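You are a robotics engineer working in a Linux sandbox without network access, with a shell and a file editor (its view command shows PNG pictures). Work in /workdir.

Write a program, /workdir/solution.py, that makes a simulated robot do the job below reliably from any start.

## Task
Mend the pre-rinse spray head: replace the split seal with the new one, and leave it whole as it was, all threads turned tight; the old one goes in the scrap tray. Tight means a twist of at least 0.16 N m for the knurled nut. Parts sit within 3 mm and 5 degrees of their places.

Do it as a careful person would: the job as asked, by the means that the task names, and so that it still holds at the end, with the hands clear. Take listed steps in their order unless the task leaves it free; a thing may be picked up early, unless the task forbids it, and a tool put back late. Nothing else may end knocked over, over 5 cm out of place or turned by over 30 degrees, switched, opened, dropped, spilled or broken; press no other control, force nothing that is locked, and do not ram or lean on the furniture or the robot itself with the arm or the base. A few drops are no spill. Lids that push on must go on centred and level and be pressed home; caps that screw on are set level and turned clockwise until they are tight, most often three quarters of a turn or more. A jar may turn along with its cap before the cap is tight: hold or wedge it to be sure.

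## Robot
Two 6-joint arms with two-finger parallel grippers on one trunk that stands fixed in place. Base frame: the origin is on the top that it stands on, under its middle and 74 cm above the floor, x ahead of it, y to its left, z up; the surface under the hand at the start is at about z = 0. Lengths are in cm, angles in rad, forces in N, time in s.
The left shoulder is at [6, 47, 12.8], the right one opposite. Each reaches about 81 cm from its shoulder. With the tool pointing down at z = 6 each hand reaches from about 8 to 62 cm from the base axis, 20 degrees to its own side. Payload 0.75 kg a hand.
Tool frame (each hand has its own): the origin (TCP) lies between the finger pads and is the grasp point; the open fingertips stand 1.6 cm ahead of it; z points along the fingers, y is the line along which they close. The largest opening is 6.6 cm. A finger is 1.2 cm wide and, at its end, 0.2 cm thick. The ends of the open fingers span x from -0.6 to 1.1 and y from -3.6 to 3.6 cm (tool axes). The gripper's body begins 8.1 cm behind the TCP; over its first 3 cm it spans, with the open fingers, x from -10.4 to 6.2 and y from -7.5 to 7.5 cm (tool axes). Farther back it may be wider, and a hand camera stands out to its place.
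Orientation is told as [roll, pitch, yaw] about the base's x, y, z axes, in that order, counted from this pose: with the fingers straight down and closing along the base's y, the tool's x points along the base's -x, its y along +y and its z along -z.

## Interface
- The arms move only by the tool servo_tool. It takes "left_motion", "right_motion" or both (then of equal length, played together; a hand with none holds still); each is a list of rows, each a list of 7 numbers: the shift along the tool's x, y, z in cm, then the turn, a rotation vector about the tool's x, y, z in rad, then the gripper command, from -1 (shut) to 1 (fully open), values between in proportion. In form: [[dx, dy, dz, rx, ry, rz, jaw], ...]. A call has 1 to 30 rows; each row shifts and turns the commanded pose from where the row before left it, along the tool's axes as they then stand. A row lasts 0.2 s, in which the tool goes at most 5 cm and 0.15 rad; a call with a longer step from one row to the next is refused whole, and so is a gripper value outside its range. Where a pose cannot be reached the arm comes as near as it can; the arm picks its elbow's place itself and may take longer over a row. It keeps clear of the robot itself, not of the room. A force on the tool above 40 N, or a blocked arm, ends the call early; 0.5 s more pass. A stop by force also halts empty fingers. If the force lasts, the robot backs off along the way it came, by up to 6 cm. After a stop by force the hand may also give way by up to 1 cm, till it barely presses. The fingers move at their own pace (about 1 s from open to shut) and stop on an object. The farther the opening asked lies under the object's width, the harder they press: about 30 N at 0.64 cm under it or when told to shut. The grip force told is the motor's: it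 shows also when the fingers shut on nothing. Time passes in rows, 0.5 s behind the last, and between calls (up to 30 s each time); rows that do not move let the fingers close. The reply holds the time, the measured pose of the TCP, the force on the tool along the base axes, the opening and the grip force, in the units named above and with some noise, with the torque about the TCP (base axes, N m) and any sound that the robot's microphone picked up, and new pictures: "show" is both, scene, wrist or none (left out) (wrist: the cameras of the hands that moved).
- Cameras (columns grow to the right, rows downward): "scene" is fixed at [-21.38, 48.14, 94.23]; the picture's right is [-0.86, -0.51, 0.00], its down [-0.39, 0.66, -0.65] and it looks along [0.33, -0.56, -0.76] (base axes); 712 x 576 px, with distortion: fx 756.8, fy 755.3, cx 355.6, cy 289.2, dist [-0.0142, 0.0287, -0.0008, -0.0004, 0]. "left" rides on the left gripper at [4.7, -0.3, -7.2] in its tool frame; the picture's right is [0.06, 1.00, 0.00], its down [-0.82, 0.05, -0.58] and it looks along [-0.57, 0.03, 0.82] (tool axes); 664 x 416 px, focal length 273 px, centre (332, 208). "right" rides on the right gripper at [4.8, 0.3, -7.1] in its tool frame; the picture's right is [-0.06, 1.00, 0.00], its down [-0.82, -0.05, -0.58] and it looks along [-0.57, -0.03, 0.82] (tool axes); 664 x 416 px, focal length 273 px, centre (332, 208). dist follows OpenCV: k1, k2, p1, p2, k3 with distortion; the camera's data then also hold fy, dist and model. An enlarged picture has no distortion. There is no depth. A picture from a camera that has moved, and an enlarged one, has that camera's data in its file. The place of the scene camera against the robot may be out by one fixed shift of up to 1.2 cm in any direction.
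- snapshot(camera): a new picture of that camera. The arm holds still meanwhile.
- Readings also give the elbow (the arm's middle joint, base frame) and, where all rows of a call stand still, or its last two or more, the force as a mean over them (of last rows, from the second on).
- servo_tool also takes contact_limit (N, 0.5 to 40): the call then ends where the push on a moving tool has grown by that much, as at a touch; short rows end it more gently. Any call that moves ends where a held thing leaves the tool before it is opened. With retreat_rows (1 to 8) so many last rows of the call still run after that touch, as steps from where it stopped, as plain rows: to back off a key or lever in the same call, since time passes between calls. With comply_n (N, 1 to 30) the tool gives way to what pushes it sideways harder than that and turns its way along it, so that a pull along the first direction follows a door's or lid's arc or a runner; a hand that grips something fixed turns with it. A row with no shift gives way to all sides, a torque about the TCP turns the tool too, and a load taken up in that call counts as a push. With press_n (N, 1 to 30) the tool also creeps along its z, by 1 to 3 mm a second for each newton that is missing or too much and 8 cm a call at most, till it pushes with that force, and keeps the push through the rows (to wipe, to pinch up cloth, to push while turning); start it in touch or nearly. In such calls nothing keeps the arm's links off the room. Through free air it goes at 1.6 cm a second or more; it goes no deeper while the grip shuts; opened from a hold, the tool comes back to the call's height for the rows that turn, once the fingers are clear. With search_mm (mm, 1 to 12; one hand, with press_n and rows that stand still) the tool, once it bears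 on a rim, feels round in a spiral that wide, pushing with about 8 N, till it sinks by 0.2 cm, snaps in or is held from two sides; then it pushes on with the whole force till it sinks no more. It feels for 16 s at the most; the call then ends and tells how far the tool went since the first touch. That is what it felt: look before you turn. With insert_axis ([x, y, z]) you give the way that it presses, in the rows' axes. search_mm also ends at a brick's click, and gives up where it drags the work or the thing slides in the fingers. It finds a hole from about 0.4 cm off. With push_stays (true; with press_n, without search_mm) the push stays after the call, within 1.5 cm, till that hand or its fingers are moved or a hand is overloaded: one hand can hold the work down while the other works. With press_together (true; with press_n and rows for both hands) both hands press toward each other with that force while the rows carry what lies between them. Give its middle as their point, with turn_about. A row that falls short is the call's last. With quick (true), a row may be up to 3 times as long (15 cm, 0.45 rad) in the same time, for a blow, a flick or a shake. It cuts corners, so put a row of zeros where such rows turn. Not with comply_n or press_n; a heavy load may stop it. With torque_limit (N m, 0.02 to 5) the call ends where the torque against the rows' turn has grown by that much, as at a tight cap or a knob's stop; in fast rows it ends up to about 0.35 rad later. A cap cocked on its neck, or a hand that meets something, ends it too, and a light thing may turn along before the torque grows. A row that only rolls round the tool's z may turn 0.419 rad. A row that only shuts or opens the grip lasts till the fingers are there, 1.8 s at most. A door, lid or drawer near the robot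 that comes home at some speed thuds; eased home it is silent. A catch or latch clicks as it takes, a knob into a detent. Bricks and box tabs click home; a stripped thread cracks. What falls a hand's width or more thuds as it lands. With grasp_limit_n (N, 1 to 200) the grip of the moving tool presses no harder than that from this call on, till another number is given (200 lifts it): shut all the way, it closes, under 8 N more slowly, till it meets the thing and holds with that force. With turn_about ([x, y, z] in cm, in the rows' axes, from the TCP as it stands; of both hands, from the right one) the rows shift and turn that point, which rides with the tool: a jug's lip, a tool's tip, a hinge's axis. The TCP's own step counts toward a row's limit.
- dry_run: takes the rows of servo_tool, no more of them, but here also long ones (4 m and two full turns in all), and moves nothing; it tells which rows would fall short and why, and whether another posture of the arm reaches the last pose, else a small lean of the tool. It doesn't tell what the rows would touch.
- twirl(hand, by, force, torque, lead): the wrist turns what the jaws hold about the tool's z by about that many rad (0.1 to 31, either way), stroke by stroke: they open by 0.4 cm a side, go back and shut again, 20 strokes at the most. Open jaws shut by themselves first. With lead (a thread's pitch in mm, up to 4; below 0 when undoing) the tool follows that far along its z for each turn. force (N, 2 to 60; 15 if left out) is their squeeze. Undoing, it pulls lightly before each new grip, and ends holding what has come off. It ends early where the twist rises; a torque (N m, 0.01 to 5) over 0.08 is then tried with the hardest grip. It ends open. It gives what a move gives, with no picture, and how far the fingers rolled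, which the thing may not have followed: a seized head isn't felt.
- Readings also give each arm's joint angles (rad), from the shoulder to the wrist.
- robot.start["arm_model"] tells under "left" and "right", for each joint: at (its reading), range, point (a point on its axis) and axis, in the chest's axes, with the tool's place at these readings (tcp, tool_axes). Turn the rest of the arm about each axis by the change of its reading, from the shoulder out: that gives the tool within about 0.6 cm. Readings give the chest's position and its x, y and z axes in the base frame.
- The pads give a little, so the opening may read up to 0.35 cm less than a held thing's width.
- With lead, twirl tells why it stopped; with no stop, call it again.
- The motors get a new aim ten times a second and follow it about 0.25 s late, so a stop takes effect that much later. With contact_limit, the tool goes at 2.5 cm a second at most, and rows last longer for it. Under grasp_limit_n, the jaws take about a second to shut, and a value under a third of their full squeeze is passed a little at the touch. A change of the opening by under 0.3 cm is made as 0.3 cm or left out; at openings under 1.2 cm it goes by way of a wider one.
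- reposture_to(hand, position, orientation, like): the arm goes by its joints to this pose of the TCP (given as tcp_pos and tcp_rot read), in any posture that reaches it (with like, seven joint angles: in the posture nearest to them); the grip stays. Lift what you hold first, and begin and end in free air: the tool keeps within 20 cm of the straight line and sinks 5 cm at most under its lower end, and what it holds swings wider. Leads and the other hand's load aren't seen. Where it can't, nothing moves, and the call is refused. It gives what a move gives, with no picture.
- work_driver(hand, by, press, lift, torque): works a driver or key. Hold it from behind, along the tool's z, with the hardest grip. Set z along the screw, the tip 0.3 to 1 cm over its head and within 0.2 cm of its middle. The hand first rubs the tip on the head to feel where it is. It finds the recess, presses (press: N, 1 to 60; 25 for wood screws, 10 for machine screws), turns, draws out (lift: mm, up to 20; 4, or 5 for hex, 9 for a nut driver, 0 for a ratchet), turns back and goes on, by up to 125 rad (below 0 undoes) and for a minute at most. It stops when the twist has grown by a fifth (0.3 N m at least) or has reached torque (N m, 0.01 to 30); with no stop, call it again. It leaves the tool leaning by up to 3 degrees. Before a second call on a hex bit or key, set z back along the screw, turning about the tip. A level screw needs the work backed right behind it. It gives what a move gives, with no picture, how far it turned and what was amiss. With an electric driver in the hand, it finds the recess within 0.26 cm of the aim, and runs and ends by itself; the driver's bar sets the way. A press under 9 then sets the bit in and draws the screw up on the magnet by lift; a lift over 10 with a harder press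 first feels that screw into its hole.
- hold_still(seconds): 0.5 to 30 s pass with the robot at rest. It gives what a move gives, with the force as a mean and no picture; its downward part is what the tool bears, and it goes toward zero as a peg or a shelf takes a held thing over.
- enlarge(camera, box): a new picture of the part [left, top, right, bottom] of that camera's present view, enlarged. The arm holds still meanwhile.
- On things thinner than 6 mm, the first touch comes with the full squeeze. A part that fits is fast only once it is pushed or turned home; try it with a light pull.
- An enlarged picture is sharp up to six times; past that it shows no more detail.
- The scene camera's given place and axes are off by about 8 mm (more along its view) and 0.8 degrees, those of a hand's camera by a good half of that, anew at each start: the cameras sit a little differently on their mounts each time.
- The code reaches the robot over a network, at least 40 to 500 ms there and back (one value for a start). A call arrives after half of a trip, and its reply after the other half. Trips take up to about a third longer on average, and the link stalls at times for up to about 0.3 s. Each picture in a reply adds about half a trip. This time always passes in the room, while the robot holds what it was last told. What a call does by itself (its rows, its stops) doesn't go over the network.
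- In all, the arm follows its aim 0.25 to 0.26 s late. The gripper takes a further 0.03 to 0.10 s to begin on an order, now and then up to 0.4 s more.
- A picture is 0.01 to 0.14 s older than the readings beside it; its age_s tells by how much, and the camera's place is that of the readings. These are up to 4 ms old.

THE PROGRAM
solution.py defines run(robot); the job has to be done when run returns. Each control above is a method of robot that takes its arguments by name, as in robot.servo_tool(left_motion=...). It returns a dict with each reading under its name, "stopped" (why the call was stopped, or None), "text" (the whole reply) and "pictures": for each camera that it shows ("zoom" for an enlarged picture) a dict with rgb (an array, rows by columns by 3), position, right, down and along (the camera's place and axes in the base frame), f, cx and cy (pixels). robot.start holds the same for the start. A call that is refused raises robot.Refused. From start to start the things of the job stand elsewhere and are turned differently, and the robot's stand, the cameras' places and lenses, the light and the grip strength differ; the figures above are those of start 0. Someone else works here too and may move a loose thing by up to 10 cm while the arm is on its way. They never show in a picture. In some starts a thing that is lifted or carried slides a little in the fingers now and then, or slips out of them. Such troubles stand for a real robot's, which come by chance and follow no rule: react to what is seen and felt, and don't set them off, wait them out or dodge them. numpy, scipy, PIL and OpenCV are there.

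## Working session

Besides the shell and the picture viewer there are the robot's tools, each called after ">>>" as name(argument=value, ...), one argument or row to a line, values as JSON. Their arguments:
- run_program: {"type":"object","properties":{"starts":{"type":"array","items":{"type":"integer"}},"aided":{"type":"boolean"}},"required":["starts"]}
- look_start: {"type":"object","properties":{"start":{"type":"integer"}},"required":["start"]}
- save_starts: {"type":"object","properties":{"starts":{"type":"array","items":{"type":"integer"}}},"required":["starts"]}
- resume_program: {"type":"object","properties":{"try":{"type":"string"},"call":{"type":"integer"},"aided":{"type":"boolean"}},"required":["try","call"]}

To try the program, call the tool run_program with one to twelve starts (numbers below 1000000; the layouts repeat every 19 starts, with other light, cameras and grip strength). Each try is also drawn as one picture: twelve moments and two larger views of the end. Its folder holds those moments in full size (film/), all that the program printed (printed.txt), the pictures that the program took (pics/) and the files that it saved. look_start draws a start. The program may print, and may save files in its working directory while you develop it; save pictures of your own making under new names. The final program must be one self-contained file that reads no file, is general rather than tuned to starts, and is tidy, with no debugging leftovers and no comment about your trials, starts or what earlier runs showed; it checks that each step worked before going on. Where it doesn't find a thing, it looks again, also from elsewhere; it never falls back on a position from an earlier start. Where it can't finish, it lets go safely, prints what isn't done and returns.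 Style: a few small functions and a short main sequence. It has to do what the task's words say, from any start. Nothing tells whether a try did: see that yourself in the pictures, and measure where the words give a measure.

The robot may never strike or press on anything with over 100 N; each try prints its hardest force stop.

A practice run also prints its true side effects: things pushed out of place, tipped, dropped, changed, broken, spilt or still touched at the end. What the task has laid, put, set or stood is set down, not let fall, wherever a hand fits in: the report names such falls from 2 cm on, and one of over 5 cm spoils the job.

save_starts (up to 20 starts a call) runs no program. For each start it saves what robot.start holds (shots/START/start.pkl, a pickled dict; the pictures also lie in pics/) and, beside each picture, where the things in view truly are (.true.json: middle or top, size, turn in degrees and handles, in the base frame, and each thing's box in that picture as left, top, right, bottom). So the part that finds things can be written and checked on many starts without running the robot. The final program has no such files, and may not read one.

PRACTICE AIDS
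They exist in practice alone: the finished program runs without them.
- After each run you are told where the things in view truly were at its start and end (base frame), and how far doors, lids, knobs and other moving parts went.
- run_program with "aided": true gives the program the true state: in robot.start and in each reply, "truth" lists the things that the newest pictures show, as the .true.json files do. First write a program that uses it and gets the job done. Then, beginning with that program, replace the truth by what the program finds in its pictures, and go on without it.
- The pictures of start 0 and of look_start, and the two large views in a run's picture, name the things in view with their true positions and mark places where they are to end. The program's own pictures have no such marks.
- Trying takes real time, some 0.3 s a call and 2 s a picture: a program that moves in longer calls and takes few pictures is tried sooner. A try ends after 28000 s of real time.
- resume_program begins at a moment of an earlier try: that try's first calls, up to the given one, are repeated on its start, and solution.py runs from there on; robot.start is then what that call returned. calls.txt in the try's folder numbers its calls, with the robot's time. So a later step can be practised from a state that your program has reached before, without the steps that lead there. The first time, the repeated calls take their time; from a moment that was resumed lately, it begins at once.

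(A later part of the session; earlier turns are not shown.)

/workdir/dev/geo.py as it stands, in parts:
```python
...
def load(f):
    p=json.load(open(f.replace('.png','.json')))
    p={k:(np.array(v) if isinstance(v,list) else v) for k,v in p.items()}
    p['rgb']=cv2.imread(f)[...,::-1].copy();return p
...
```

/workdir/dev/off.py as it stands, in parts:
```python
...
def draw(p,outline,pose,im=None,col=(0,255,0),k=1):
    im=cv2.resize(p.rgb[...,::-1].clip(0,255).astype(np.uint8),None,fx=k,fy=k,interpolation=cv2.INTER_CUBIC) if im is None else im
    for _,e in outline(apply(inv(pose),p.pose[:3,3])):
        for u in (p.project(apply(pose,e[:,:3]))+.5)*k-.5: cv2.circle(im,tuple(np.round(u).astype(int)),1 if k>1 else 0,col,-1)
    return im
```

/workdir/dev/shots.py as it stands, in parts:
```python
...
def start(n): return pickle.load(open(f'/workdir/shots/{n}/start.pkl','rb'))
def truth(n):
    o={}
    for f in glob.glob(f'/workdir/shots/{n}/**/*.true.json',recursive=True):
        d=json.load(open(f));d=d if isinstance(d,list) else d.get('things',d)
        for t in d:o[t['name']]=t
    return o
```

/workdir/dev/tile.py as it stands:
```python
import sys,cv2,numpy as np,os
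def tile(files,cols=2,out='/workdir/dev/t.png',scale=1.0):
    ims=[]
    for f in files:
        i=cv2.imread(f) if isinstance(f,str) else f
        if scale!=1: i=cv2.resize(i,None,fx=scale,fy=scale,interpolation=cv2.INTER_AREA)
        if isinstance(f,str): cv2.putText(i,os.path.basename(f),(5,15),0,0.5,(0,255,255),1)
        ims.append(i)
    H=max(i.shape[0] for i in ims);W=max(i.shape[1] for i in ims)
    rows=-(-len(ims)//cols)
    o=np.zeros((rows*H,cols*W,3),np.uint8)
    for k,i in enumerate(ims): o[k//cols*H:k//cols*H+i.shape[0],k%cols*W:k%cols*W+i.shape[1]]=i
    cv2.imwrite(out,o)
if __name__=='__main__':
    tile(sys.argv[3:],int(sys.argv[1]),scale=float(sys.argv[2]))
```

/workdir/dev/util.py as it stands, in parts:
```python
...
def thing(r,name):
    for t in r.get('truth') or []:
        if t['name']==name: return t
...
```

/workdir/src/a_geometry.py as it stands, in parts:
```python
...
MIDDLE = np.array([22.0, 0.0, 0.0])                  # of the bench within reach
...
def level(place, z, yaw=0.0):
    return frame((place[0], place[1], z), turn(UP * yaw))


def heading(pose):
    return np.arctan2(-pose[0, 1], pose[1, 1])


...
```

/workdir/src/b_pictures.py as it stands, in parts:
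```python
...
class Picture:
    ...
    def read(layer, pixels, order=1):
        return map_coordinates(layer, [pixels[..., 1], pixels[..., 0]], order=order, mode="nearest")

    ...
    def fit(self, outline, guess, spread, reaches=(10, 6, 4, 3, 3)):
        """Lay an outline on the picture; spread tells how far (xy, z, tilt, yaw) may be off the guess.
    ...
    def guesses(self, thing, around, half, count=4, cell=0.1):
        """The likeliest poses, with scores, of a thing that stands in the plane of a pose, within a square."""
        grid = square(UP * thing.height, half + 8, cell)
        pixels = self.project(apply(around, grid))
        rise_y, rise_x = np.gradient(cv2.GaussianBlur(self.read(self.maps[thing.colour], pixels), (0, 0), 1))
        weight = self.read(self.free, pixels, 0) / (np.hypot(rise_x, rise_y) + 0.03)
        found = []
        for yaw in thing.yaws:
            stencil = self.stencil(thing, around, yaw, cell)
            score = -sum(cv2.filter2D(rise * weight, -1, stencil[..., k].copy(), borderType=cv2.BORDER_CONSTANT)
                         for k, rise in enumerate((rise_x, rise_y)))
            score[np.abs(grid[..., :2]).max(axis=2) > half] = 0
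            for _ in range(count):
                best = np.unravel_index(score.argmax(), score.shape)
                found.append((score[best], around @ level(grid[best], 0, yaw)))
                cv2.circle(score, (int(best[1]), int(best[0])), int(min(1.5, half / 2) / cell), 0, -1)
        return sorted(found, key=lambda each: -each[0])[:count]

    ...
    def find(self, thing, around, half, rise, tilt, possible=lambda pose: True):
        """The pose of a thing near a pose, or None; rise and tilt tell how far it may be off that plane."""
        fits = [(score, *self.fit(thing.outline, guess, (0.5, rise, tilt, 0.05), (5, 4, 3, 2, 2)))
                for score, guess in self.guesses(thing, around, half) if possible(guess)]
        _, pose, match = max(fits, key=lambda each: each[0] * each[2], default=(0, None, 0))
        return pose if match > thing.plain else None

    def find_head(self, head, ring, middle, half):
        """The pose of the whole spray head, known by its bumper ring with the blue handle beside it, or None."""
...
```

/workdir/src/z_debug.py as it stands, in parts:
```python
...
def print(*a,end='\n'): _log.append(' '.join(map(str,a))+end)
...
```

```bash
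cd /workdir && cat > dev/f1.py <<'E'
from dev.off import *
import pickle,sys
things={t.name:t for t in (nut,ring,face,old,new,tray)}
def pic(f):
    p=Picture(dict(rgb=f['rgb'].astype(np.float32),f=1,cx=0,cy=0,right=[1,0,0],down=[0,1,0],along=[0,0,1],position=[0,0,0]))
    p.rgb=f['rgb'].astype(np.float32)
    red, green, blue = cv2.split(p.rgb)
    p.maps = {"dark": -np.log(p.rgb.max(axis=2) + 8), "blue": (blue - red) / 110,"brass": (green - blue) / 100, "red": (red - green) / 160, "orange": (red - blue) / 250}
    p.pose,p.focal,p.centre,p.free=f['pose'],f['focal'],f['centre'],f['free'];return p
def fails(run): return pickle.load(open(f'/workdir/runs/{run}/fails.pkl','rb'))
if __name__=='__main__':
    ims=[]
    for run in sys.argv[1:]:
        for f in fails(run)[:3]:
            p=pic(f);t=things[f['name']];t.squash=f['squash'];around,half,rise,tilt=f['args']
            print(run,f['n'],f['name'],around[:3,3],half,rise,tilt)
            im=draw(p,t.outline,around,col=(0,0,255))
            for sc,g in p.guesses(t,around,half):
                po,m=p.fit(t.outline,g,(0.5,rise,tilt,0.05),(5,4,3,2,2))
                print('  ',round(sc,2),g[:3,3],po[:3,3],round(m,2))
                if sc>0.15: draw(p,t.outline,po,im)
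            im[p.free==0]//=2
            fn=f'/tmp/f{len(ims)}.png';cv2.imwrite(fn,im);ims.append(fn)
    import os;os.system('python3 dev/tile.py 3 0.9 '+' '.join(ims))
E
python3 -m dev.f1 033_start8 033_start9 033_start13
```

```text
033_start8 312 split seal [ 9.69 -4.69  0.  ] 2 0.25 0.01
   0.51 [ 9.09 -4.59  0.  ] [ 9.07 -4.48  0.04] 0.17
   0.31 [10.09 -4.19  0.  ] [10.2  -4.19 -0.47] 0.17
   0.27 [11.19 -6.39  0.  ] [11.42 -6.38 -0.11] 0.24
   0.26 [11.49 -3.19  0.  ] [11.62 -3.23 -0.  ] 0.11
033_start8 322 split seal [ 9.69 -4.74  0.  ] 2 0.25 0.01
   0.19 [10.59 -3.24  0.  ] [10.59 -3.24  0.  ] 0.0
   0.17 [10.99 -4.34  0.  ] [10.99 -4.34  0.  ] 0.0
   0.14 [11.09 -6.14  0.  ] [11.09 -6.14  0.  ] 0.0
   0.14 [ 9.99 -4.44  0.  ] [ 9.99 -4.44  0.  ] 0.0
033_start8 373 split seal [ 9.52 -4.86  0.  ] 2 0.25 0.01
   0.53 [ 9.22 -4.86  0.  ] [ 9.11 -4.76 -0.05] 0.27
   0.36 [10.02 -4.16  0.  ] [10.   -4.1  -0.18] 0.16
   0.29 [10.22 -5.16  0.  ] [10.23 -5.31 -0.2 ] 0.14
   0.22 [11.52 -6.06  0.  ] [11.64 -6.33 -0.04] 0.14
033_start9 316 split seal [11.37 -0.42  0.  ] 2 0.25 0.01
   0.18 [12.67  0.98  0.  ] [12.67  0.98  0.  ] 0.0
   0.14 [12.87 -2.12  0.  ] [12.87 -2.12  0.  ] 0.0
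   0.14 [12.57 -0.22  0.  ] [12.57 -0.22  0.  ] 0.0
   0.09 [11.67  0.88  0.  ] [11.67  0.88  0.  ] 0.0
033_start9 324 split seal [18.09 -3.96  0.  ] 2 0.25 0.01
   0.65 [18.99 -3.56  0.  ] [19.42 -3.86 -0.41] 0.44
   0.42 [18.49 -4.46  0.  ] [18.93 -4.51 -0.51] 0.45
   0.21 [19.99 -3.46  0.  ] [19.62 -3.87 -0.24] 0.31
   0.2 [20.09 -5.86  0.  ] [20.47 -6.18 -0.05] 0.27
033_start9 330 split seal [19.06 -4.08  0.  ] 2 0.25 0.01
   0.63 [19.06 -3.58  0.  ] [19.44 -3.95 -0.4 ] 0.45
   0.47 [18.56 -4.48  0.  ] [18.74 -4.53 -0.32] 0.38
   0.23 [20.36 -5.98  0.  ] [20.36 -6.39 -0.01] 0.25
   0.22 [17.16 -5.38  0.  ] [17.13 -5.54  0.02] 0.2
033_start13 315 split seal [11.63 -0.57  0.  ] 2 0.25 0.01
   0.51 [11.03 -0.47  0.  ] [11.   -0.33 -0.02] 0.3
   0.3 [12.23 -0.37  0.  ] [12.38 -0.31  0.09] 0.22
   0.24 [12.93 -2.27  0.  ] [12.96 -2.42  0.08] 0.2
   0.22 [13.63 -1.07  0.  ] [13.88 -1.12  0.  ] 0.25
033_start13 325 split seal [11.63 -0.57  0.  ] 2 0.25 0.01
   0.53 [11.03 -0.67  0.  ] [11.01 -0.66 -0.09] 0.22
   0.29 [12.33 -0.57  0.  ] [12.69 -0.63 -0.18] 0.14
   0.25 [12.93 -2.27  0.  ] [12.95 -2.36  0.07] 0.22
   0.23 [13.63 -1.07  0.  ] [13.9  -1.1  -0.04] 0.22
033_start13 334 split seal [11.59 -0.56  0.  ] 2 0.25 0.01
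   0.54 [10.99 -0.66  0.  ] [10.98 -0.69 -0.07] 0.2
   0.31 [12.19 -0.76  0.  ] [12.39 -0.89  0.08] 0.14
   0.23 [12.89 -2.26  0.  ] [13.02 -2.17 -0.03] 0.19
   0.23 [13.59 -1.06  0.  ] [13.9  -1.07 -0.05] 0.2
```

View /workdir/dev/t.png

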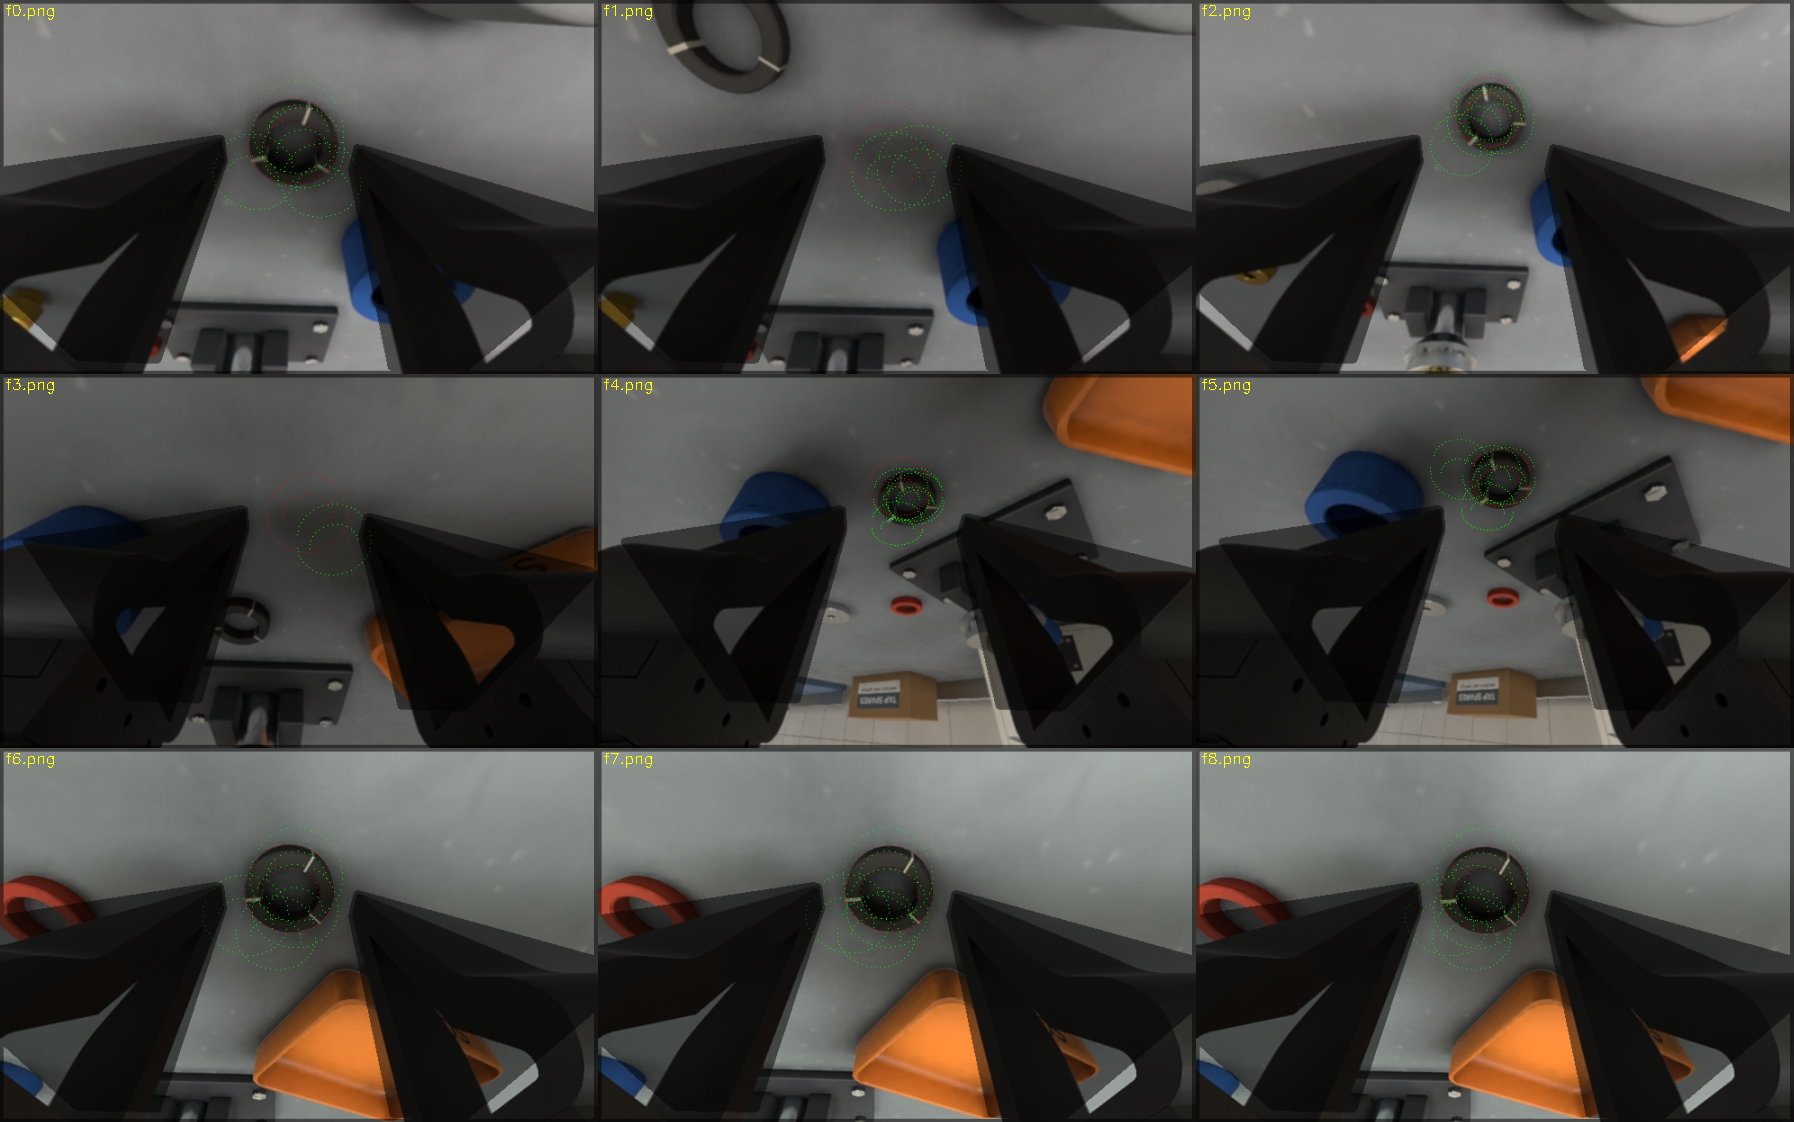

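```bash
cd /workdir && cat > dev/f2.py <<'E'
from dev.f1 import *
import inspect
src=open('/workdir/src/b_pictures.py').read()
for eps in (0.03,0.08,0.15,0.3):
    ns=dict(globals());exec(src.replace('+ 0.03)',f'+ {eps})'),ns);G=ns['Picture'].guesses
    print('eps',eps)
    for run in ('033_start8','033_start9','033_start13'):
        for f in fails(run)[:5]:
            p=pic(f);t=things[f['name']];t.squash=f['squash'];around,half,rise,tilt=f['args']
            po,m=p.fit(t.outline,around,(0.5,rise,tilt,0.05),(5,4,3,2,2))
            s=f"{run} {f['n']} prior {po[:3,3]-around[:3,3]} {m:.2f} |"
            for sc,g in G(p,t,around,half)[:3]:
                po,m=p.fit(t.outline,g,(0.5,rise,tilt,0.05),(5,4,3,2,2))
                s+=f" {sc:.2f} {po[:2,3]-around[:2,3]} {m:.2f} |"
            print(s)
E
python3 -m dev.f2
```

```text
eps 0.03
033_start8 312 prior [0.07 0.06 0.02] 0.75 | 0.51 [-0.62  0.22] 0.17 | 0.31 [0.52 0.5 ] 0.17 | 0.27 [ 1.74 -1.69] 0.24 |
033_start8 322 prior [0. 0. 0.] 0.00 | 0.19 [0.9 1.5] 0.00 | 0.17 [1.3 0.4] 0.00 | 0.14 [ 1.4 -1.4] 0.00 |
033_start8 373 prior [0.23 0.19 0.11] 0.83 | 0.53 [-0.41  0.1 ] 0.27 | 0.36 [0.49 0.76] 0.16 | 0.29 [ 0.71 -0.45] 0.14 |
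033_start8 381 prior [0.13 0.23 0.11] 0.89 | 0.53 [-0.51  0.12] 0.28 | 0.36 [0.38 0.72] 0.23 | 0.25 [ 0.59 -0.32] 0.19 |
033_start8 390 prior [0.14 0.2  0.05] 0.92 | 0.52 [-0.47  0.03] 0.28 | 0.36 [ 0.83 -0.04] 0.23 | 0.21 [ 2.03 -1.21] 0.14 |
033_start9 316 prior [0. 0. 0.] 0.00 | 0.18 [1.3 1.4] 0.00 | 0.14 [ 1.5 -1.7] 0.00 | 0.14 [1.2 0.2] 0.00 |
033_start9 324 prior [ 0.78 -0.42 -0.44] 0.44 | 0.65 [1.33 0.11] 0.44 | 0.42 [ 0.85 -0.54] 0.45 | 0.21 [1.53 0.1 ] 0.31 |
033_start9 330 prior [-0.02 -0.04  0.27] 0.86 | 0.63 [0.38 0.14] 0.45 | 0.47 [-0.31 -0.44] 0.38 | 0.23 [ 1.31 -2.3 ] 0.25 |
033_start9 336 prior [-0.01  0.01  0.35] 0.81 | 0.65 [0.36 0.24] 0.52 | 0.41 [-0.19 -0.51] 0.42 | 0.26 [ 1.44 -2.05] 0.23 |
033_start9 342 prior [-0.06  0.03  0.36] 0.78 | 0.66 [0.25 0.34] 0.53 | 0.40 [-0.29 -0.35] 0.39 | 0.23 [ 1.53 -2.27] 0.23 |
033_start13 315 prior [ 0.02 -0.01 -0.07] 0.84 | 0.51 [-0.63  0.23] 0.30 | 0.30 [0.75 0.26] 0.22 | 0.24 [ 1.33 -1.85] 0.20 |
033_start13 325 prior [ 0.03 -0.   -0.02] 0.83 | 0.53 [-0.62 -0.09] 0.22 | 0.29 [ 1.06 -0.06] 0.14 | 0.25 [ 1.33 -1.79] 0.22 |
033_start13 334 prior [ 0.06  0.   -0.07] 0.81 | 0.54 [-0.61 -0.13] 0.20 | 0.31 [ 0.8  -0.33] 0.14 | 0.23 [ 1.43 -1.61] 0.19 |
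033_start13 343 prior [ 0.02  0.01 -0.05] 0.84 | 0.52 [-0.63  0.  ] 0.27 | 0.31 [ 0.75 -0.35] 0.16 | 0.26 [ 1.4  -1.83] 0.29 |
033_start13 351 prior [ 0.06  0.01 -0.06] 0.83 | 0.54 [-0.58 -0.08] 0.25 | 0.33 [0.71 0.37] 0.20 | 0.26 [ 1.37 -1.72] 0.19 |
eps 0.08
033_start8 312 prior [0.07 0.06 0.02] 0.75 | 0.38 [0.07 0.06] 0.75 | 0.20 [ 1.74 -1.69] 0.24 | 0.18 [1.78 1.37] 0.12 |
033_start8 322 prior [0. 0. 0.] 0.00 | 0.11 [0.9 1.5] 0.00 | 0.09 [1.2 0.4] 0.00 | 0.08 [ 1.4 -1.4] 0.00 |
033_start8 373 prior [0.23 0.19 0.11] 0.83 | 0.37 [-0.41  0.1 ] 0.27 | 0.24 [0.49 0.76] 0.16 | 0.18 [ 0.71 -0.45] 0.14 |
033_start8 381 prior [0.13 0.23 0.11] 0.89 | 0.39 [0.13 0.23] 0.89 | 0.16 [ 2.12 -1.25] 0.16 | 0.10 [0.45 1.27] 0.11 |
033_start8 390 prior [0.14 0.2  0.05] 0.92 | 0.38 [0.13 0.2 ] 0.91 | 0.15 [ 2.03 -1.21] 0.14 | 0.10 [0.48 1.24] 0.14 |
033_start9 316 prior [0. 0. 0.] 0.00 | 0.10 [1.2 1.3] 0.00 | 0.09 [ 1.5 -1.7] 0.00 | 0.08 [1.2 0.2] 0.00 |
033_start9 324 prior [ 0.78 -0.42 -0.44] 0.44 | 0.48 [1.33 0.11] 0.44 | 0.30 [ 0.85 -0.54] 0.45 | 0.14 [1.53 0.1 ] 0.31 |
033_start9 330 prior [-0.02 -0.04  0.27] 0.86 | 0.46 [0.38 0.14] 0.45 | 0.33 [-0.31 -0.44] 0.38 | 0.17 [ 1.31 -2.3 ] 0.25 |
033_start9 336 prior [-0.01  0.01  0.35] 0.81 | 0.48 [0.36 0.24] 0.52 | 0.29 [-0.19 -0.51] 0.42 | 0.18 [ 1.47 -2.06] 0.28 |
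033_start9 342 prior [-0.06  0.03  0.36] 0.78 | 0.49 [0.23 0.36] 0.56 | 0.34 [-0.31 -0.33] 0.42 | 0.17 [ 1.53 -2.27] 0.23 |
033_start13 315 prior [ 0.02 -0.01 -0.07] 0.84 | 0.42 [ 0.02 -0.01] 0.84 | 0.17 [ 1.2 -2. ] 0.10 | 0.16 [ 2.25 -0.55] 0.25 |
033_start13 325 prior [ 0.03 -0.   -0.02] 0.83 | 0.41 [ 0.03 -0.  ] 0.83 | 0.18 [ 1.33 -1.79] 0.22 | 0.17 [ 2.27 -0.53] 0.22 |
033_start13 334 prior [ 0.06  0.   -0.07] 0.81 | 0.41 [0.06 0.  ] 0.81 | 0.17 [ 1.44 -1.81] 0.18 | 0.17 [ 2.31 -0.52] 0.20 |
033_start13 343 prior [ 0.02  0.01 -0.05] 0.84 | 0.41 [0.02 0.01] 0.84 | 0.18 [ 2.19 -0.41] 0.20 | 0.18 [ 1.4  -1.83] 0.29 |
033_start13 351 prior [ 0.06  0.01 -0.06] 0.83 | 0.40 [0.06 0.01] 0.83 | 0.18 [ 1.37 -1.72] 0.19 | 0.16 [ 2.33 -0.51] 0.20 |
eps 0.15
033_start8 312 prior [0.07 0.06 0.02] 0.75 | 0.30 [0.07 0.06] 0.75 | 0.15 [ 1.74 -1.69] 0.24 | 0.13 [1.93 1.46] 0.11 |
033_start8 322 prior [0. 0. 0.] 0.00 | 0.07 [0.9 1.5] 0.00 | 0.06 [0.8 0.5] 0.00 | 0.05 [ 1.5 -1.5] 0.00 |
033_start8 373 prior [0.23 0.19 0.11] 0.83 | 0.27 [0.23 0.19] 0.83 | 0.12 [ 2.14 -1.45] 0.16 | 0.07 [0.87 1.  ] 0.12 |
033_start8 381 prior [0.13 0.23 0.11] 0.89 | 0.29 [0.13 0.23] 0.89 | 0.12 [ 2.12 -1.25] 0.16 | 0.07 [0.45 1.27] 0.11 |
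033_start8 390 prior [0.14 0.2  0.05] 0.92 | 0.29 [0.13 0.2 ] 0.91 | 0.11 [ 2.03 -1.21] 0.14 | 0.07 [0.48 1.24] 0.14 |
033_start9 316 prior [0. 0. 0.] 0.00 | 0.06 [1.2 1.3] 0.00 | 0.06 [ 1.5 -1.7] 0.00 | 0.05 [1.2 0.2] 0.00 |
033_start9 324 prior [ 0.78 -0.42 -0.44] 0.44 | 0.36 [ 1.   -0.15] 0.75 | 0.15 [0.35 0.24] 0.45 | 0.12 [1.36 0.19] 0.45 |
033_start9 330 prior [-0.02 -0.04  0.27] 0.86 | 0.34 [0.38 0.14] 0.45 | 0.24 [-0.31 -0.44] 0.38 | 0.13 [ 1.31 -2.3 ] 0.25 |
033_start9 336 prior [-0.01  0.01  0.35] 0.81 | 0.36 [0.36 0.24] 0.52 | 0.21 [-0.19 -0.51] 0.42 | 0.14 [ 1.47 -2.06] 0.28 |
033_start9 342 prior [-0.06  0.03  0.36] 0.78 | 0.37 [0.23 0.36] 0.56 | 0.25 [-0.31 -0.33] 0.42 | 0.13 [ 1.53 -2.27] 0.23 |
033_start13 315 prior [ 0.02 -0.01 -0.07] 0.84 | 0.34 [ 0.02 -0.01] 0.84 | 0.13 [ 1.2 -2. ] 0.10 | 0.13 [ 2.25 -0.55] 0.25 |
033_start13 325 prior [ 0.03 -0.   -0.02] 0.83 | 0.34 [ 0.03 -0.  ] 0.83 | 0.13 [ 1.33 -1.79] 0.22 | 0.12 [ 2.27 -0.53] 0.22 |
033_start13 334 prior [ 0.06  0.   -0.07] 0.81 | 0.34 [0.06 0.  ] 0.81 | 0.12 [ 1.44 -1.81] 0.18 | 0.12 [ 2.31 -0.52] 0.20 |
033_start13 343 prior [ 0.02  0.01 -0.05] 0.84 | 0.34 [0.02 0.01] 0.84 | 0.14 [ 2.19 -0.41] 0.20 | 0.13 [ 1.4  -1.83] 0.29 |
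033_start13 351 prior [ 0.06  0.01 -0.06] 0.83 | 0.33 [0.06 0.01] 0.83 | 0.14 [ 1.37 -1.72] 0.19 | 0.12 [ 2.33 -0.51] 0.20 |
eps 0.3
033_start8 312 prior [0.07 0.06 0.02] 0.75 | 0.22 [0.07 0.06] 0.75 | 0.10 [ 1.74 -1.69] 0.24 | 0.08 [1.93 1.46] 0.11 |
033_start8 322 prior [0. 0. 0.] 0.00 | 0.04 [0.9 1.5] 0.00 | 0.03 [0.8 0.5] 0.00 | 0.03 [ 1.5 -1.5] 0.00 |
033_start8 373 prior [0.23 0.19 0.11] 0.83 | 0.18 [0.23 0.19] 0.83 | 0.08 [ 2.14 -1.45] 0.16 | 0.05 [-0.13 -1.97] 0.11 |
033_start8 381 prior [0.13 0.23 0.11] 0.89 | 0.19 [0.13 0.23] 0.89 | 0.08 [ 2.12 -1.25] 0.16 | 0.05 [-0.21 -1.92] 0.11 |
033_start8 390 prior [0.14 0.2  0.05] 0.92 | 0.19 [0.13 0.2 ] 0.91 | 0.07 [ 2.03 -1.21] 0.14 | 0.05 [0.48 1.24] 0.14 |
033_start9 316 prior [0. 0. 0.] 0.00 | 0.03 [ 1.5 -1.7] 0.00 | 0.03 [1.2 1.3] 0.00 | 0.03 [1.2 0.2] 0.00 |
033_start9 324 prior [ 0.78 -0.42 -0.44] 0.44 | 0.25 [ 1.   -0.15] 0.75 | 0.10 [0.35 0.24] 0.45 | 0.08 [1.36 0.19] 0.45 |
033_start9 330 prior [-0.02 -0.04  0.27] 0.86 | 0.23 [-0.01 -0.04] 0.86 | 0.08 [ 1.31 -2.3 ] 0.25 | 0.07 [0.31 0.4 ] 0.39 |
033_start9 336 prior [-0.01  0.01  0.35] 0.81 | 0.23 [0.31 0.27] 0.55 | 0.15 [-0.12 -0.44] 0.39 | 0.09 [ 1.47 -2.06] 0.28 |
033_start9 342 prior [-0.06  0.03  0.36] 0.78 | 0.24 [0.23 0.36] 0.56 | 0.16 [-0.31 -0.33] 0.42 | 0.08 [ 1.53 -2.27] 0.23 |
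033_start13 315 prior [ 0.02 -0.01 -0.07] 0.84 | 0.25 [ 0.02 -0.01] 0.84 | 0.09 [ 1.2 -2. ] 0.10 | 0.08 [ 2.25 -0.55] 0.25 |
033_start13 325 prior [ 0.03 -0.   -0.02] 0.83 | 0.24 [ 0.03 -0.  ] 0.83 | 0.09 [ 1.33 -1.79] 0.22 | 0.08 [ 2.27 -0.53] 0.22 |
033_start13 334 prior [ 0.06  0.   -0.07] 0.81 | 0.25 [0.06 0.  ] 0.81 | 0.08 [ 1.44 -1.81] 0.18 | 0.08 [ 2.31 -0.52] 0.20 |
033_start13 343 prior [ 0.02  0.01 -0.05] 0.84 | 0.24 [0.02 0.01] 0.84 | 0.09 [ 2.19 -0.41] 0.20 | 0.09 [ 1.4  -1.83] 0.29 |
033_start13 351 prior [ 0.06  0.01 -0.06] 0.83 | 0.24 [0.06 0.01] 0.83 | 0.09 [ 1.37 -1.72] 0.19 | 0.08 [ 2.33 -0.51] 0.20 |
```

```bash
cd /workdir && python3 - <<'E'
from dev.ed import *
sub('b_pictures',
("""        rise_y, rise_x = np.gradient(cv2.GaussianBlur(self.read(self.maps[thing.colour], pixels), (0, 0), 1))
        weight = self.read(self.free, pixels, 0) / (np.hypot(rise_x, rise_y) + 0.03)
""","""        sharp, soft = (cv2.GaussianBlur(self.read(self.maps[thing.colour], pixels), (0, 0), size) for size in (1, 4))
        rise_y, rise_x = np.gradient(sharp - soft)    # without the soft edges of shadows
        weight = self.read(self.free, pixels, 0) / (np.hypot(rise_x, rise_y) + 0.03)
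"""))
E
cat > dev/f2.py <<'E'
from dev.f1 import *
for run in ('033_start8','033_start9','033_start13'):
    for f in fails(run)[:8]:
        p=pic(f);t=things[f['name']];t.squash=f['squash'];around,half,rise,tilt=f['args']
        po,m=p.fit(t.outline,around,(0.5,rise,tilt,0.05),(5,4,3,2,2))
        s=f"{run} {f['n']} prior {po[:3,3]-around[:3,3]} {m:.2f} |"
        for sc,g in p.guesses(t,around,half)[:3]:
            po,m=p.fit(t.outline,g,(0.5,rise,tilt,0.05),(5,4,3,2,2))
            s+=f" {sc:.2f} {po[:2,3]-around[:2,3]} {m:.2f} |"
        print(s)
E
python3 -m dev.f2; ls dev; cat dev/shots.py; df -h /workdir | tail -1
```

```text
033_start8 312 prior [0.07 0.06 0.02] 0.75 | 0.41 [0.07 0.06] 0.75 | 0.13 [ 1.74 -1.69] 0.24 | 0.12 [-1.32 -1.47] 0.06 |
033_start8 322 prior [0. 0. 0.] 0.00 | 0.11 [0.8 0.6] 0.00 | 0.08 [ 1.3 -0.5] 0.00 | 0.08 [-1.9  1.8] 0.00 |
033_start8 373 prior [0.23 0.19 0.11] 0.83 | 0.35 [0.24 0.19] 0.83 | 0.19 [ 2.09 -1.7 ] 0.14 | 0.12 [-1.62  1.62] 0.12 |
033_start8 381 prior [0.13 0.23 0.11] 0.89 | 0.39 [0.13 0.23] 0.89 | 0.16 [ 1.64 -1.8 ] 0.12 | 0.12 [-1.73  1.66] 0.12 |
033_start8 390 prior [0.14 0.2  0.05] 0.92 | 0.41 [0.13 0.2 ] 0.91 | 0.13 [-1.73  1.63] 0.12 | 0.13 [ 1.65 -1.87] 0.11 |
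033_start8 399 prior [ 0.07  0.09 -0.01] 0.75 | 0.40 [0.07 0.09] 0.75 | 0.16 [-1.83  1.52] 0.12 | 0.14 [2.27 0.93] 0.19 |
033_start8 408 prior [0.1  0.19 0.  ] 0.84 | 0.42 [0.1  0.19] 0.84 | 0.16 [ 1.83 -1.85] 0.12 | 0.12 [-1.79  1.63] 0.14 |
033_start8 417 prior [0.13 0.23 0.04] 0.83 | 0.40 [0.13 0.23] 0.83 | 0.16 [ 1.86 -1.87] 0.12 | 0.13 [-1.75  1.67] 0.12 |
033_start9 316 prior [0. 0. 0.] 0.00 | 0.10 [0.7 0.4] 0.00 | 0.10 [ 1.2 -0.5] 0.00 | 0.08 [-0.8 -0.1] 0.00 |
033_start9 324 prior [ 0.78 -0.42 -0.44] 0.44 | 0.45 [ 1.   -0.15] 0.75 | 0.13 [-0.79 -1.56] 0.14 | 0.08 [0.02 1.51] 0.12 |
033_start9 330 prior [-0.02 -0.04  0.27] 0.86 | 0.41 [-0.01 -0.04] 0.86 | 0.13 [-1.92 -1.46] 0.20 | 0.12 [ 2.08 -1.99] 0.14 |
033_start9 336 prior [-0.01  0.01  0.35] 0.81 | 0.40 [-0.01  0.01] 0.81 | 0.14 [-1.99 -1.39] 0.19 | 0.13 [-0.31  0.3 ] 0.45 |
033_start9 342 prior [-0.06  0.03  0.36] 0.78 | 0.36 [-0.06  0.03] 0.78 | 0.15 [ 2.27 -2.  ] 0.11 | 0.13 [-1.94 -1.45] 0.14 |
033_start9 348 prior [-0.07  0.02  0.33] 0.83 | 0.39 [-0.06  0.02] 0.83 | 0.14 [-1.91 -1.43] 0.17 | 0.13 [ 2.26 -1.96] 0.16 |
033_start9 354 prior [-0.12  0.03  0.31] 0.81 | 0.39 [-0.12  0.03] 0.81 | 0.13 [ 2.4  -1.89] 0.12 | 0.13 [2.18 0.81] 0.09 |
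033_start9 360 prior [-0.05  0.03  0.31] 0.73 | 0.40 [-0.05  0.03] 0.73 | 0.14 [-0.49  0.31] 0.38 | 0.13 [-1.99 -1.35] 0.14 |
033_start13 315 prior [ 0.02 -0.01 -0.07] 0.84 | 0.47 [ 0.02 -0.01] 0.84 | 0.16 [2.09 0.85] 0.22 | 0.16 [ 2.25 -0.55] 0.22 |
033_start13 325 prior [ 0.03 -0.   -0.02] 0.83 | 0.45 [ 0.03 -0.  ] 0.83 | 0.13 [ 2.28 -0.53] 0.22 | 0.11 [ 1.16 -2.05] 0.22 |
033_start13 334 prior [ 0.06  0.   -0.07] 0.81 | 0.45 [0.06 0.  ] 0.81 | 0.14 [ 2.31 -0.52] 0.20 | 0.12 [1.75 1.7 ] 0.15 |
033_start13 343 prior [ 0.02  0.01 -0.05] 0.84 | 0.46 [0.02 0.01] 0.84 | 0.19 [ 2.19 -0.41] 0.20 | 0.15 [2.01 0.76] 0.17 |
033_start13 351 prior [ 0.06  0.01 -0.06] 0.83 | 0.43 [0.06 0.01] 0.83 | 0.14 [ 2.12 -1.23] 0.22 | 0.13 [2.14 0.79] 0.22 |
033_start13 359 prior [ 0.06  0.02 -0.01] 0.86 | 0.49 [0.06 0.02] 0.86 | 0.13 [ 1.48 -1.94] 0.16 | 0.11 [-1.67 -1.12] 0.08 |
033_start13 367 prior [ 0.07  0.02 -0.02] 0.84 | 0.42 [0.07 0.02] 0.84 | 0.13 [ 1.4  -1.93] 0.19 | 0.13 [2.24 0.9 ] 0.20 |
033_start13 375 prior [0.07 0.02 0.02] 0.86 | 0.44 [0.07 0.02] 0.86 | 0.15 [ 1.51 -1.92] 0.27 | 0.12 [1.39 1.88] 0.11 |
b1.py
b2.py
b3.py
c1.py
core.py
e1.py
ed.py
f1.py
f2.py
fit0.py
geo.py
handeye.pkl
lag.py
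lib0.py
m1.py
mk
n1.py
n2.py
n3.py
n4.py
off.py
plot.py
pr
s1.py
sheet.py
sheet0.png
sheet1.png
sheet2.png
sheet3.png
shots.py
t.png
tile.py
tr
util.py
v1.py
v2.py
x1.py
import json,glob,pickle,numpy as np
def start(n): return pickle.load(open(f'/workdir/shots/{n}/start.pkl','rb'))
def truth(n):
    o={}
    for f in glob.glob(f'/workdir/shots/{n}/**/*.true.json',recursive=True):
        d=json.load(open(f));d=d if isinstance(d,list) else d.get('things',d)
        for t in d:o[t['name']]=t
    return o
/dev/vda        252G  3.5G   78G   5% /
```

```bash
cd /workdir && cat dev/s1.py; cat > dev/s2.py <<'E'
from dev.off import *
import sys,time
for n in map(int,sys.argv[1:]):
    st=start(n);T=truth(n);p=Picture(st['pictures']['scene']);t0=time.time()
    h=p.find_head(head,ring,MIDDLE,26);s=f'{n} '
    tr=lambda nm:np.array([t for k,t in T.items() if nm in k][0]['centre'][:2]) if any(nm in k for k in T) else np.array([np.nan]*2)
    s+=f"head {None if h is None else (h[:2,3]-tr('nut')).round(1)} {'' if h is None else np.degrees(heading(h)).round()}"
    for t in (tray,new):
        r=p.find(t,level(MIDDLE,0),34,0.45,0.03);s+=f" | {t.name} {None if r is None else (r[:2,3]-tr(t.name)).round(1)}"
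    print(s,round(time.time()-t0,1))
E
python3 -m dev.s2 $(seq 0 18)
```

```text
from dev.off import *
import time
for n in map(int,sys.argv[1:] or range(19)):
    t=truth(n);p=Picture(start(n)['pictures']['scene']);t0=time.time()
    m=np.array([22,0,0.]);H=p.find_head(ring,m,30)
    o=f'{n:2d} '
    o+='head '+(str(H[:2,3]-t['bumper ring']['centre'][:2])+' %5.1f'%np.degrees(heading(H)) if H is not None else 'NONE')
    g=p.guesses(ring,m+UP*6.07,30,3);o+=' '+str(np.array([s for s,_ in g]))
    for th,key in((new,'new seal'),(tray,'spray scrap')):
        P=p.find(th,m,35);c=np.array(t[key].get('centre',t[key].get('top')))
        g=p.guesses(th,m,35,3)
        o+=f' | {th.name[:4]} '+(str(P[:2,3]-c[:2]) if P is not None else 'NONE')+' '+str(np.array([s for s,_ in g]))+' %.2f'%p.fit(th.outline,g[0][1],(1,.6,.03,.1),(6,4,3,3))[1]
    print(o,'%.1f'%(time.time()-t0))
0 head [ 0.  -0.5] 1.0 | scrap tray [nan nan] | new seal [ 0.3 -1. ] 2.3
1 head [-1.9 -1.1] 1.0 | scrap tray [-2.  -1.3] | new seal [-1.3 -1. ] 2.3
2 head [-0.3 -1.4] -1.0 | scrap tray [nan nan] | new seal [-0.5 -1.7] 2.3
3 head [ 0.2 -0.6] -0.0 | scrap tray [ 0.3 -0.6] | new seal [ 0.4 -0.7] 2.3
4 head [ 1.2 -0.7] 0.0 | scrap tray [ 1.3 -0.7] | new seal [ 1.4 -0.7] 2.3
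5 head [1.9 0.3] -0.0 | scrap tray [nan nan] | new seal [ 1.9 -0.1] 2.3
6 head [-1.2  0.9] -0.0 | scrap tray [-1.2  1. ] | new seal [-1.4  1.2] 2.2
7 head [1.5 1.6] -1.0 | scrap tray [2.  1.7] | new seal [1.4 2. ] 2.3
8 head [ 0.8 -0.7] 1.0 | scrap tray [ 0.6 -0.7] | new seal [ 1.3 -1.1] 2.3
9 head [-0.8  0.5] -0.0 | scrap tray [-0.6  0.4] | new seal [-0.7  0.4] 2.3
10 head [-0.1  1.4] 1.0 | scrap tray [nan nan] | new seal [0.1 1.2] 2.3
11 head [-0.4  0.5] -0.0 | scrap tray [-0.2  0. ] | new seal [-0.6  0.7] 2.3
12 head [ 0.7 -0.5] 0.0 | scrap tray [ 0.8 -0.5] | new seal [ 0.8 -0.6] 2.4
13 head [-1.3 -0.1] 1.0 | scrap tray [-1.3 -0.4] | new seal [-1.1 -0.3] 2.3
14 head [-1.9 -1.7] 0.0 | scrap tray [-2.  -2.1] | new seal [-1.9 -1.8] 2.3
15 head [1.2 1.2] -1.0 | scrap tray [1.4 1.2] | new seal [0.9 1.2] 2.2
16 head [ 1.3 -1.2] -0.0 | scrap tray [ 1.5 -1.3] | new seal [ 1.7 -1.3] 2.1
17 head [-2.1 -2.1] -1.0 | scrap tray None | new seal [-1.1 -0.9] 2.4
18 head [-0.1  0.5] -0.0 | scrap tray [nan nan] | new seal [-0.   0.3] 2.1
```

```bash
cd /workdir && dev/mk
```

```text
1129 solution.py
```

>>> run_program(
  starts=[8,9,13,14,15,16,17],
  aided=true,
)

```text
start 8: the program ran to its end; ended at 616 s after 382 calls; force stops 0; side effects: none; picture: runs/034_start8/film.png
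truly, at the start (base frame, cm): new seal middle [29.5, -17.4, 0.5], turned 41.0 degrees; spray face middle [27.5, -8.0, 8.4], turned -90.0 degrees; bumper ring middle [27.5, -8.0, 7.7], turned -90.0 degrees; knurled nut middle [27.5, -8.0, 9.9], turned -90.0 degrees; spray scrap top [35.7, 22.9, 0.4], turned -97.0 degrees; scrap tray middle [35.7, 22.9, 1.3], turned -97.0 degrees; leaflet middle [66.7, 0.0, 13.3], turned -93.0 degrees
truly, at the end (base frame, cm): new seal middle [29.5, -17.4, 0.5], turned 41.0 degrees; spray face middle [27.5, -8.0, 8.4], turned -90.0 degrees; bumper ring middle [27.5, -8.0, 7.7], turned -90.0 degrees; knurled nut middle [27.7, -9.2, 10.5], turned 143.0 degrees; spray scrap top [35.7, 22.9, 0.4], turned -97.0 degrees; scrap tray middle [35.7, 22.9, 1.3], turned -97.0 degrees
Again, since it slipped out of the fingers.
Again, since the knurled nut wasn't where it was last seen.
Stopped, since the same step went amiss again and again. Not done: take off the

start 9: the program ran to its end; ended at 1055 s after 754 calls; force stops 0; side effects: none; picture: runs/034_start9/film.png
truly, at the start (base frame, cm): new seal middle [30.3, -14.0, 0.5], turned 179.0 degrees; spray face middle [27.5, -3.0, 8.4], turned -90.0 degrees; bumper ring middle [27.5, -3.0, 7.7], turned -90.0 degrees; knurled nut middle [27.5, -3.0, 9.9], turned -90.0 degrees; spray scrap top [18.2, 11.6, 0.4], turned -53.0 degrees; scrap tray middle [18.2, 11.6, 1.3], turned -53.0 degrees; leaflet middle [58.4, 5.7, 13.3], turned -102.0 degrees
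truly, at the end (base frame, cm): spray face middle [27.5, -3.1, 8.4], turned -96.0 degrees; bumper ring middle [27.5, -3.0, 7.7], turned -88.0 degrees; knurled nut middle [27.5, -3.0, 9.9], turned 77.0 degrees; split seal middle [18.0, 11.5, 0.9], turned -78.0 degrees; spray scrap top [18.3, 11.5, 0.4], turned -53.0 degrees; tap spares box middle [66.5, -49.0, 5.0], turned -95.0 degrees
Again, since the fingers shut to 4.1 cm, not on it.
The spray head is mended.

start 13: the program ran to its end; ended at 881 s after 754 calls; force stops 0; side effects: none; picture: runs/034_start13/film.png
truly, at the start (base frame, cm): new seal middle [13.5, -11.2, 0.5], turned -158.0 degrees; spray face middle [32.5, -8.0, 8.4], turned -90.0 degrees; bumper ring middle [32.5, -8.0, 7.7], turned -90.0 degrees; knurled nut middle [32.5, -8.0, 9.9], turned -90.0 degrees; spray scrap top [22.9, 5.4, 0.4], turned -120.0 degrees; scrap tray middle [22.9, 5.4, 1.3], turned -120.0 degrees; leaflet middle [59.5, -14.4, 13.3], turned -107.0 degrees
truly, at the end (base frame, cm): spray face middle [32.5, -8.0, 8.4], turned -79.0 degrees; bumper ring middle [32.5, -8.0, 7.7], turned -91.0 degrees; knurled nut middle [32.5, -8.0, 9.9], turned 75.0 degrees; split seal middle [22.9, 5.3, 0.9], turned -105.0 degrees; spray scrap top [23.0, 5.1, 0.4], turned -120.0 degrees
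Again, since it slipped out of the fingers.
The spray head is mended.

start 14: the program ran to its end; ended at 1531 s after 882 calls; force stops 0; side effects: none; picture: runs/034_start14/film.png
truly, at the start (base frame, cm): new seal middle [12.6, -9.2, 0.5], turned 152.0 degrees; spray face middle [22.5, 2.0, 8.4], turned -90.0 degrees; bumper ring middle [22.5, 2.0, 7.7], turned -90.0 degrees; knurled nut middle [22.5, 2.0, 9.9], turned -90.0 degrees; spray scrap top [19.7, 31.0, 0.4], turned -116.0 degrees; scrap tray middle [19.7, 31.0, 1.3], turned -116.0 degrees; leaflet middle [56.7, 3.6, 13.3], turned -87.0 degrees; tap spares box middle [61.5, -44.0, 5.0], turned -95.0 degrees
truly, at the end (base frame, cm): new seal middle [12.6, -9.2, 0.5], turned 152.0 degrees; spray face middle [10.4, 14.1, 0.5], turned -90.0 degrees; bumper ring middle [18.0, 15.5, 1.7], turned -91.0 degrees; knurled nut middle [25.5, 16.9, 1.1], turned 134.0 degrees; split seal middle [22.5, 2.0, 7.5], turned -90.0 degrees; spray scrap top [19.7, 31.0, 0.4], turned -116.0 degrees; scrap tray middle [19.7, 31.0, 1.3], turned -116.0 degrees; tap spares box middle [61.5, -44.0, 5.0], turned -95.0 degrees
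Again, since the spray face wasn't where it was last seen.
Stopped, since the same step went amiss again and again. Not done: take off the

start 15: the program ran to its end; ended at 962 s after 704 calls; force stops 0; side effects: none; picture: runs/034_start15/film.png
truly, at the start (base frame, cm): new seal middle [12.0, -19.2, 0.5], turned -101.0 degrees; spray face middle [17.5, -8.0, 8.4], turned -90.0 degrees; bumper ring middle [17.5, -8.0, 7.7], turned -90.0 degrees; knurled nut middle [17.5, -8.0, 9.9], turned -90.0 degrees; spray scrap top [24.5, 8.8, 0.4], turned -62.0 degrees; scrap tray middle [24.5, 8.8, 1.3], turned -62.0 degrees; leaflet middle [52.5, -15.8, 13.3], turned -105.0 degrees
truly, at the end (base frame, cm): spray face middle [17.5, -8.1, 8.4], turned -89.0 degrees; bumper ring middle [22.3, -32.2, 1.7], turned -73.0 degrees; knurled nut middle [22.0, -23.0, 1.1], turned 148.0 degrees; split seal middle [24.4, 8.6, 0.9], turned -83.0 degrees; spray scrap top [24.6, 8.8, 0.4], turned -62.0 degrees; tap spares box middle [56.5, -54.0, 5.0], turned -95.0 degrees; leaflet middle [52.5, -15.8, 13.3], turned -105.0 degrees
Again, since the scrap tray wasn't where it was last seen.
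Stopped, since the bumper ring won't stay in its place. Not done: fit the bumper

start 16: the program ran to its end; ended at 1114 s after 757 calls; force stops 1, the hardest at 50 N; side effects: none; picture: runs/034_start16/film.png
truly, at the start (base frame, cm): new seal middle [33.6, 8.1, 0.5], turned 70.0 degrees; spray face middle [22.5, 2.0, 8.4], turned -90.0 degrees; bumper ring middle [22.5, 2.0, 7.7], turned -90.0 degrees; knurled nut middle [22.5, 2.0, 9.9], turned -90.0 degrees; spray scrap top [10.4, 15.5, 0.4], turned -88.0 degrees; scrap tray middle [10.4, 15.5, 1.3], turned -88.0 degrees; leaflet middle [59.7, 12.5, 13.3], turned -97.0 degrees
truly, at the end (base frame, cm): spray face middle [22.5, 1.9, 8.4], turned -93.0 degrees; bumper ring middle [22.5, 2.0, 7.7], turned -92.0 degrees; knurled nut middle [22.5, 2.0, 9.9], turned 105.0 degrees; split seal middle [10.4, 15.0, 0.9], turned -77.0 degrees; spray scrap top [10.4, 15.5, 0.4], turned -88.0 degrees; tap spares box middle [61.5, -44.0, 5.0], turned -95.0 degrees; scrap tray middle [10.4, 15.5, 1.3], turned -88.0 degrees
Again, since the ring didn't snap home.
Again, since stopped in row 1 (left hand): the force on the tool passed its limi
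The spray head is mended.

start 17: the program ran to its end; ended at 739 s after 644 calls; force stops 9, the hardest at 44 N; side effects: none; picture: runs/034_start17/film.png
truly, at the start (base frame, cm): new seal middle [7.6, -13.5, 0.5], turned 163.0 degrees; spray face middle [12.5, 7.0, 8.4], turned -90.0 degrees; bumper ring middle [12.5, 7.0, 7.7], turned -90.0 degrees; knurled nut middle [12.5, 7.0, 9.9], turned -90.0 degrees; spray scrap top [11.9, 25.7, 0.4], turned -106.0 degrees; scrap tray middle [11.9, 25.7, 1.3], turned -106.0 degrees; tap spares box middle [51.5, -39.0, 5.0], turned -95.0 degrees; leaflet middle [44.4, 13.4, 13.3], turned -104.0 degrees
truly, at the end (base frame, cm): spray face middle [12.5, 7.1, 8.4], turned -88.0 degrees; bumper ring middle [12.5, 7.0, 7.7], turned -90.0 degrees; knurled nut middle [21.4, -2.0, 1.1], turned 149.0 degrees; split seal middle [11.9, 25.8, 0.9], turned -79.0 degrees; spray scrap top [11.9, 25.7, 0.4], turned -106.0 degrees; tap spares box middle [51.5, -39.0, 5.0], turned -95.0 degrees; scrap tray middle [11.9, 25.7, 1.3], turned -106.0 degrees
Again, since its place on the bench isn't free.
Again, since the knurled nut wasn't where it was last seen.
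Again, since stopped in row 1 (left hand): the force on the tool passed its limi
Stopped, since the same step went amiss again and again. Not done: fit the nut,
```

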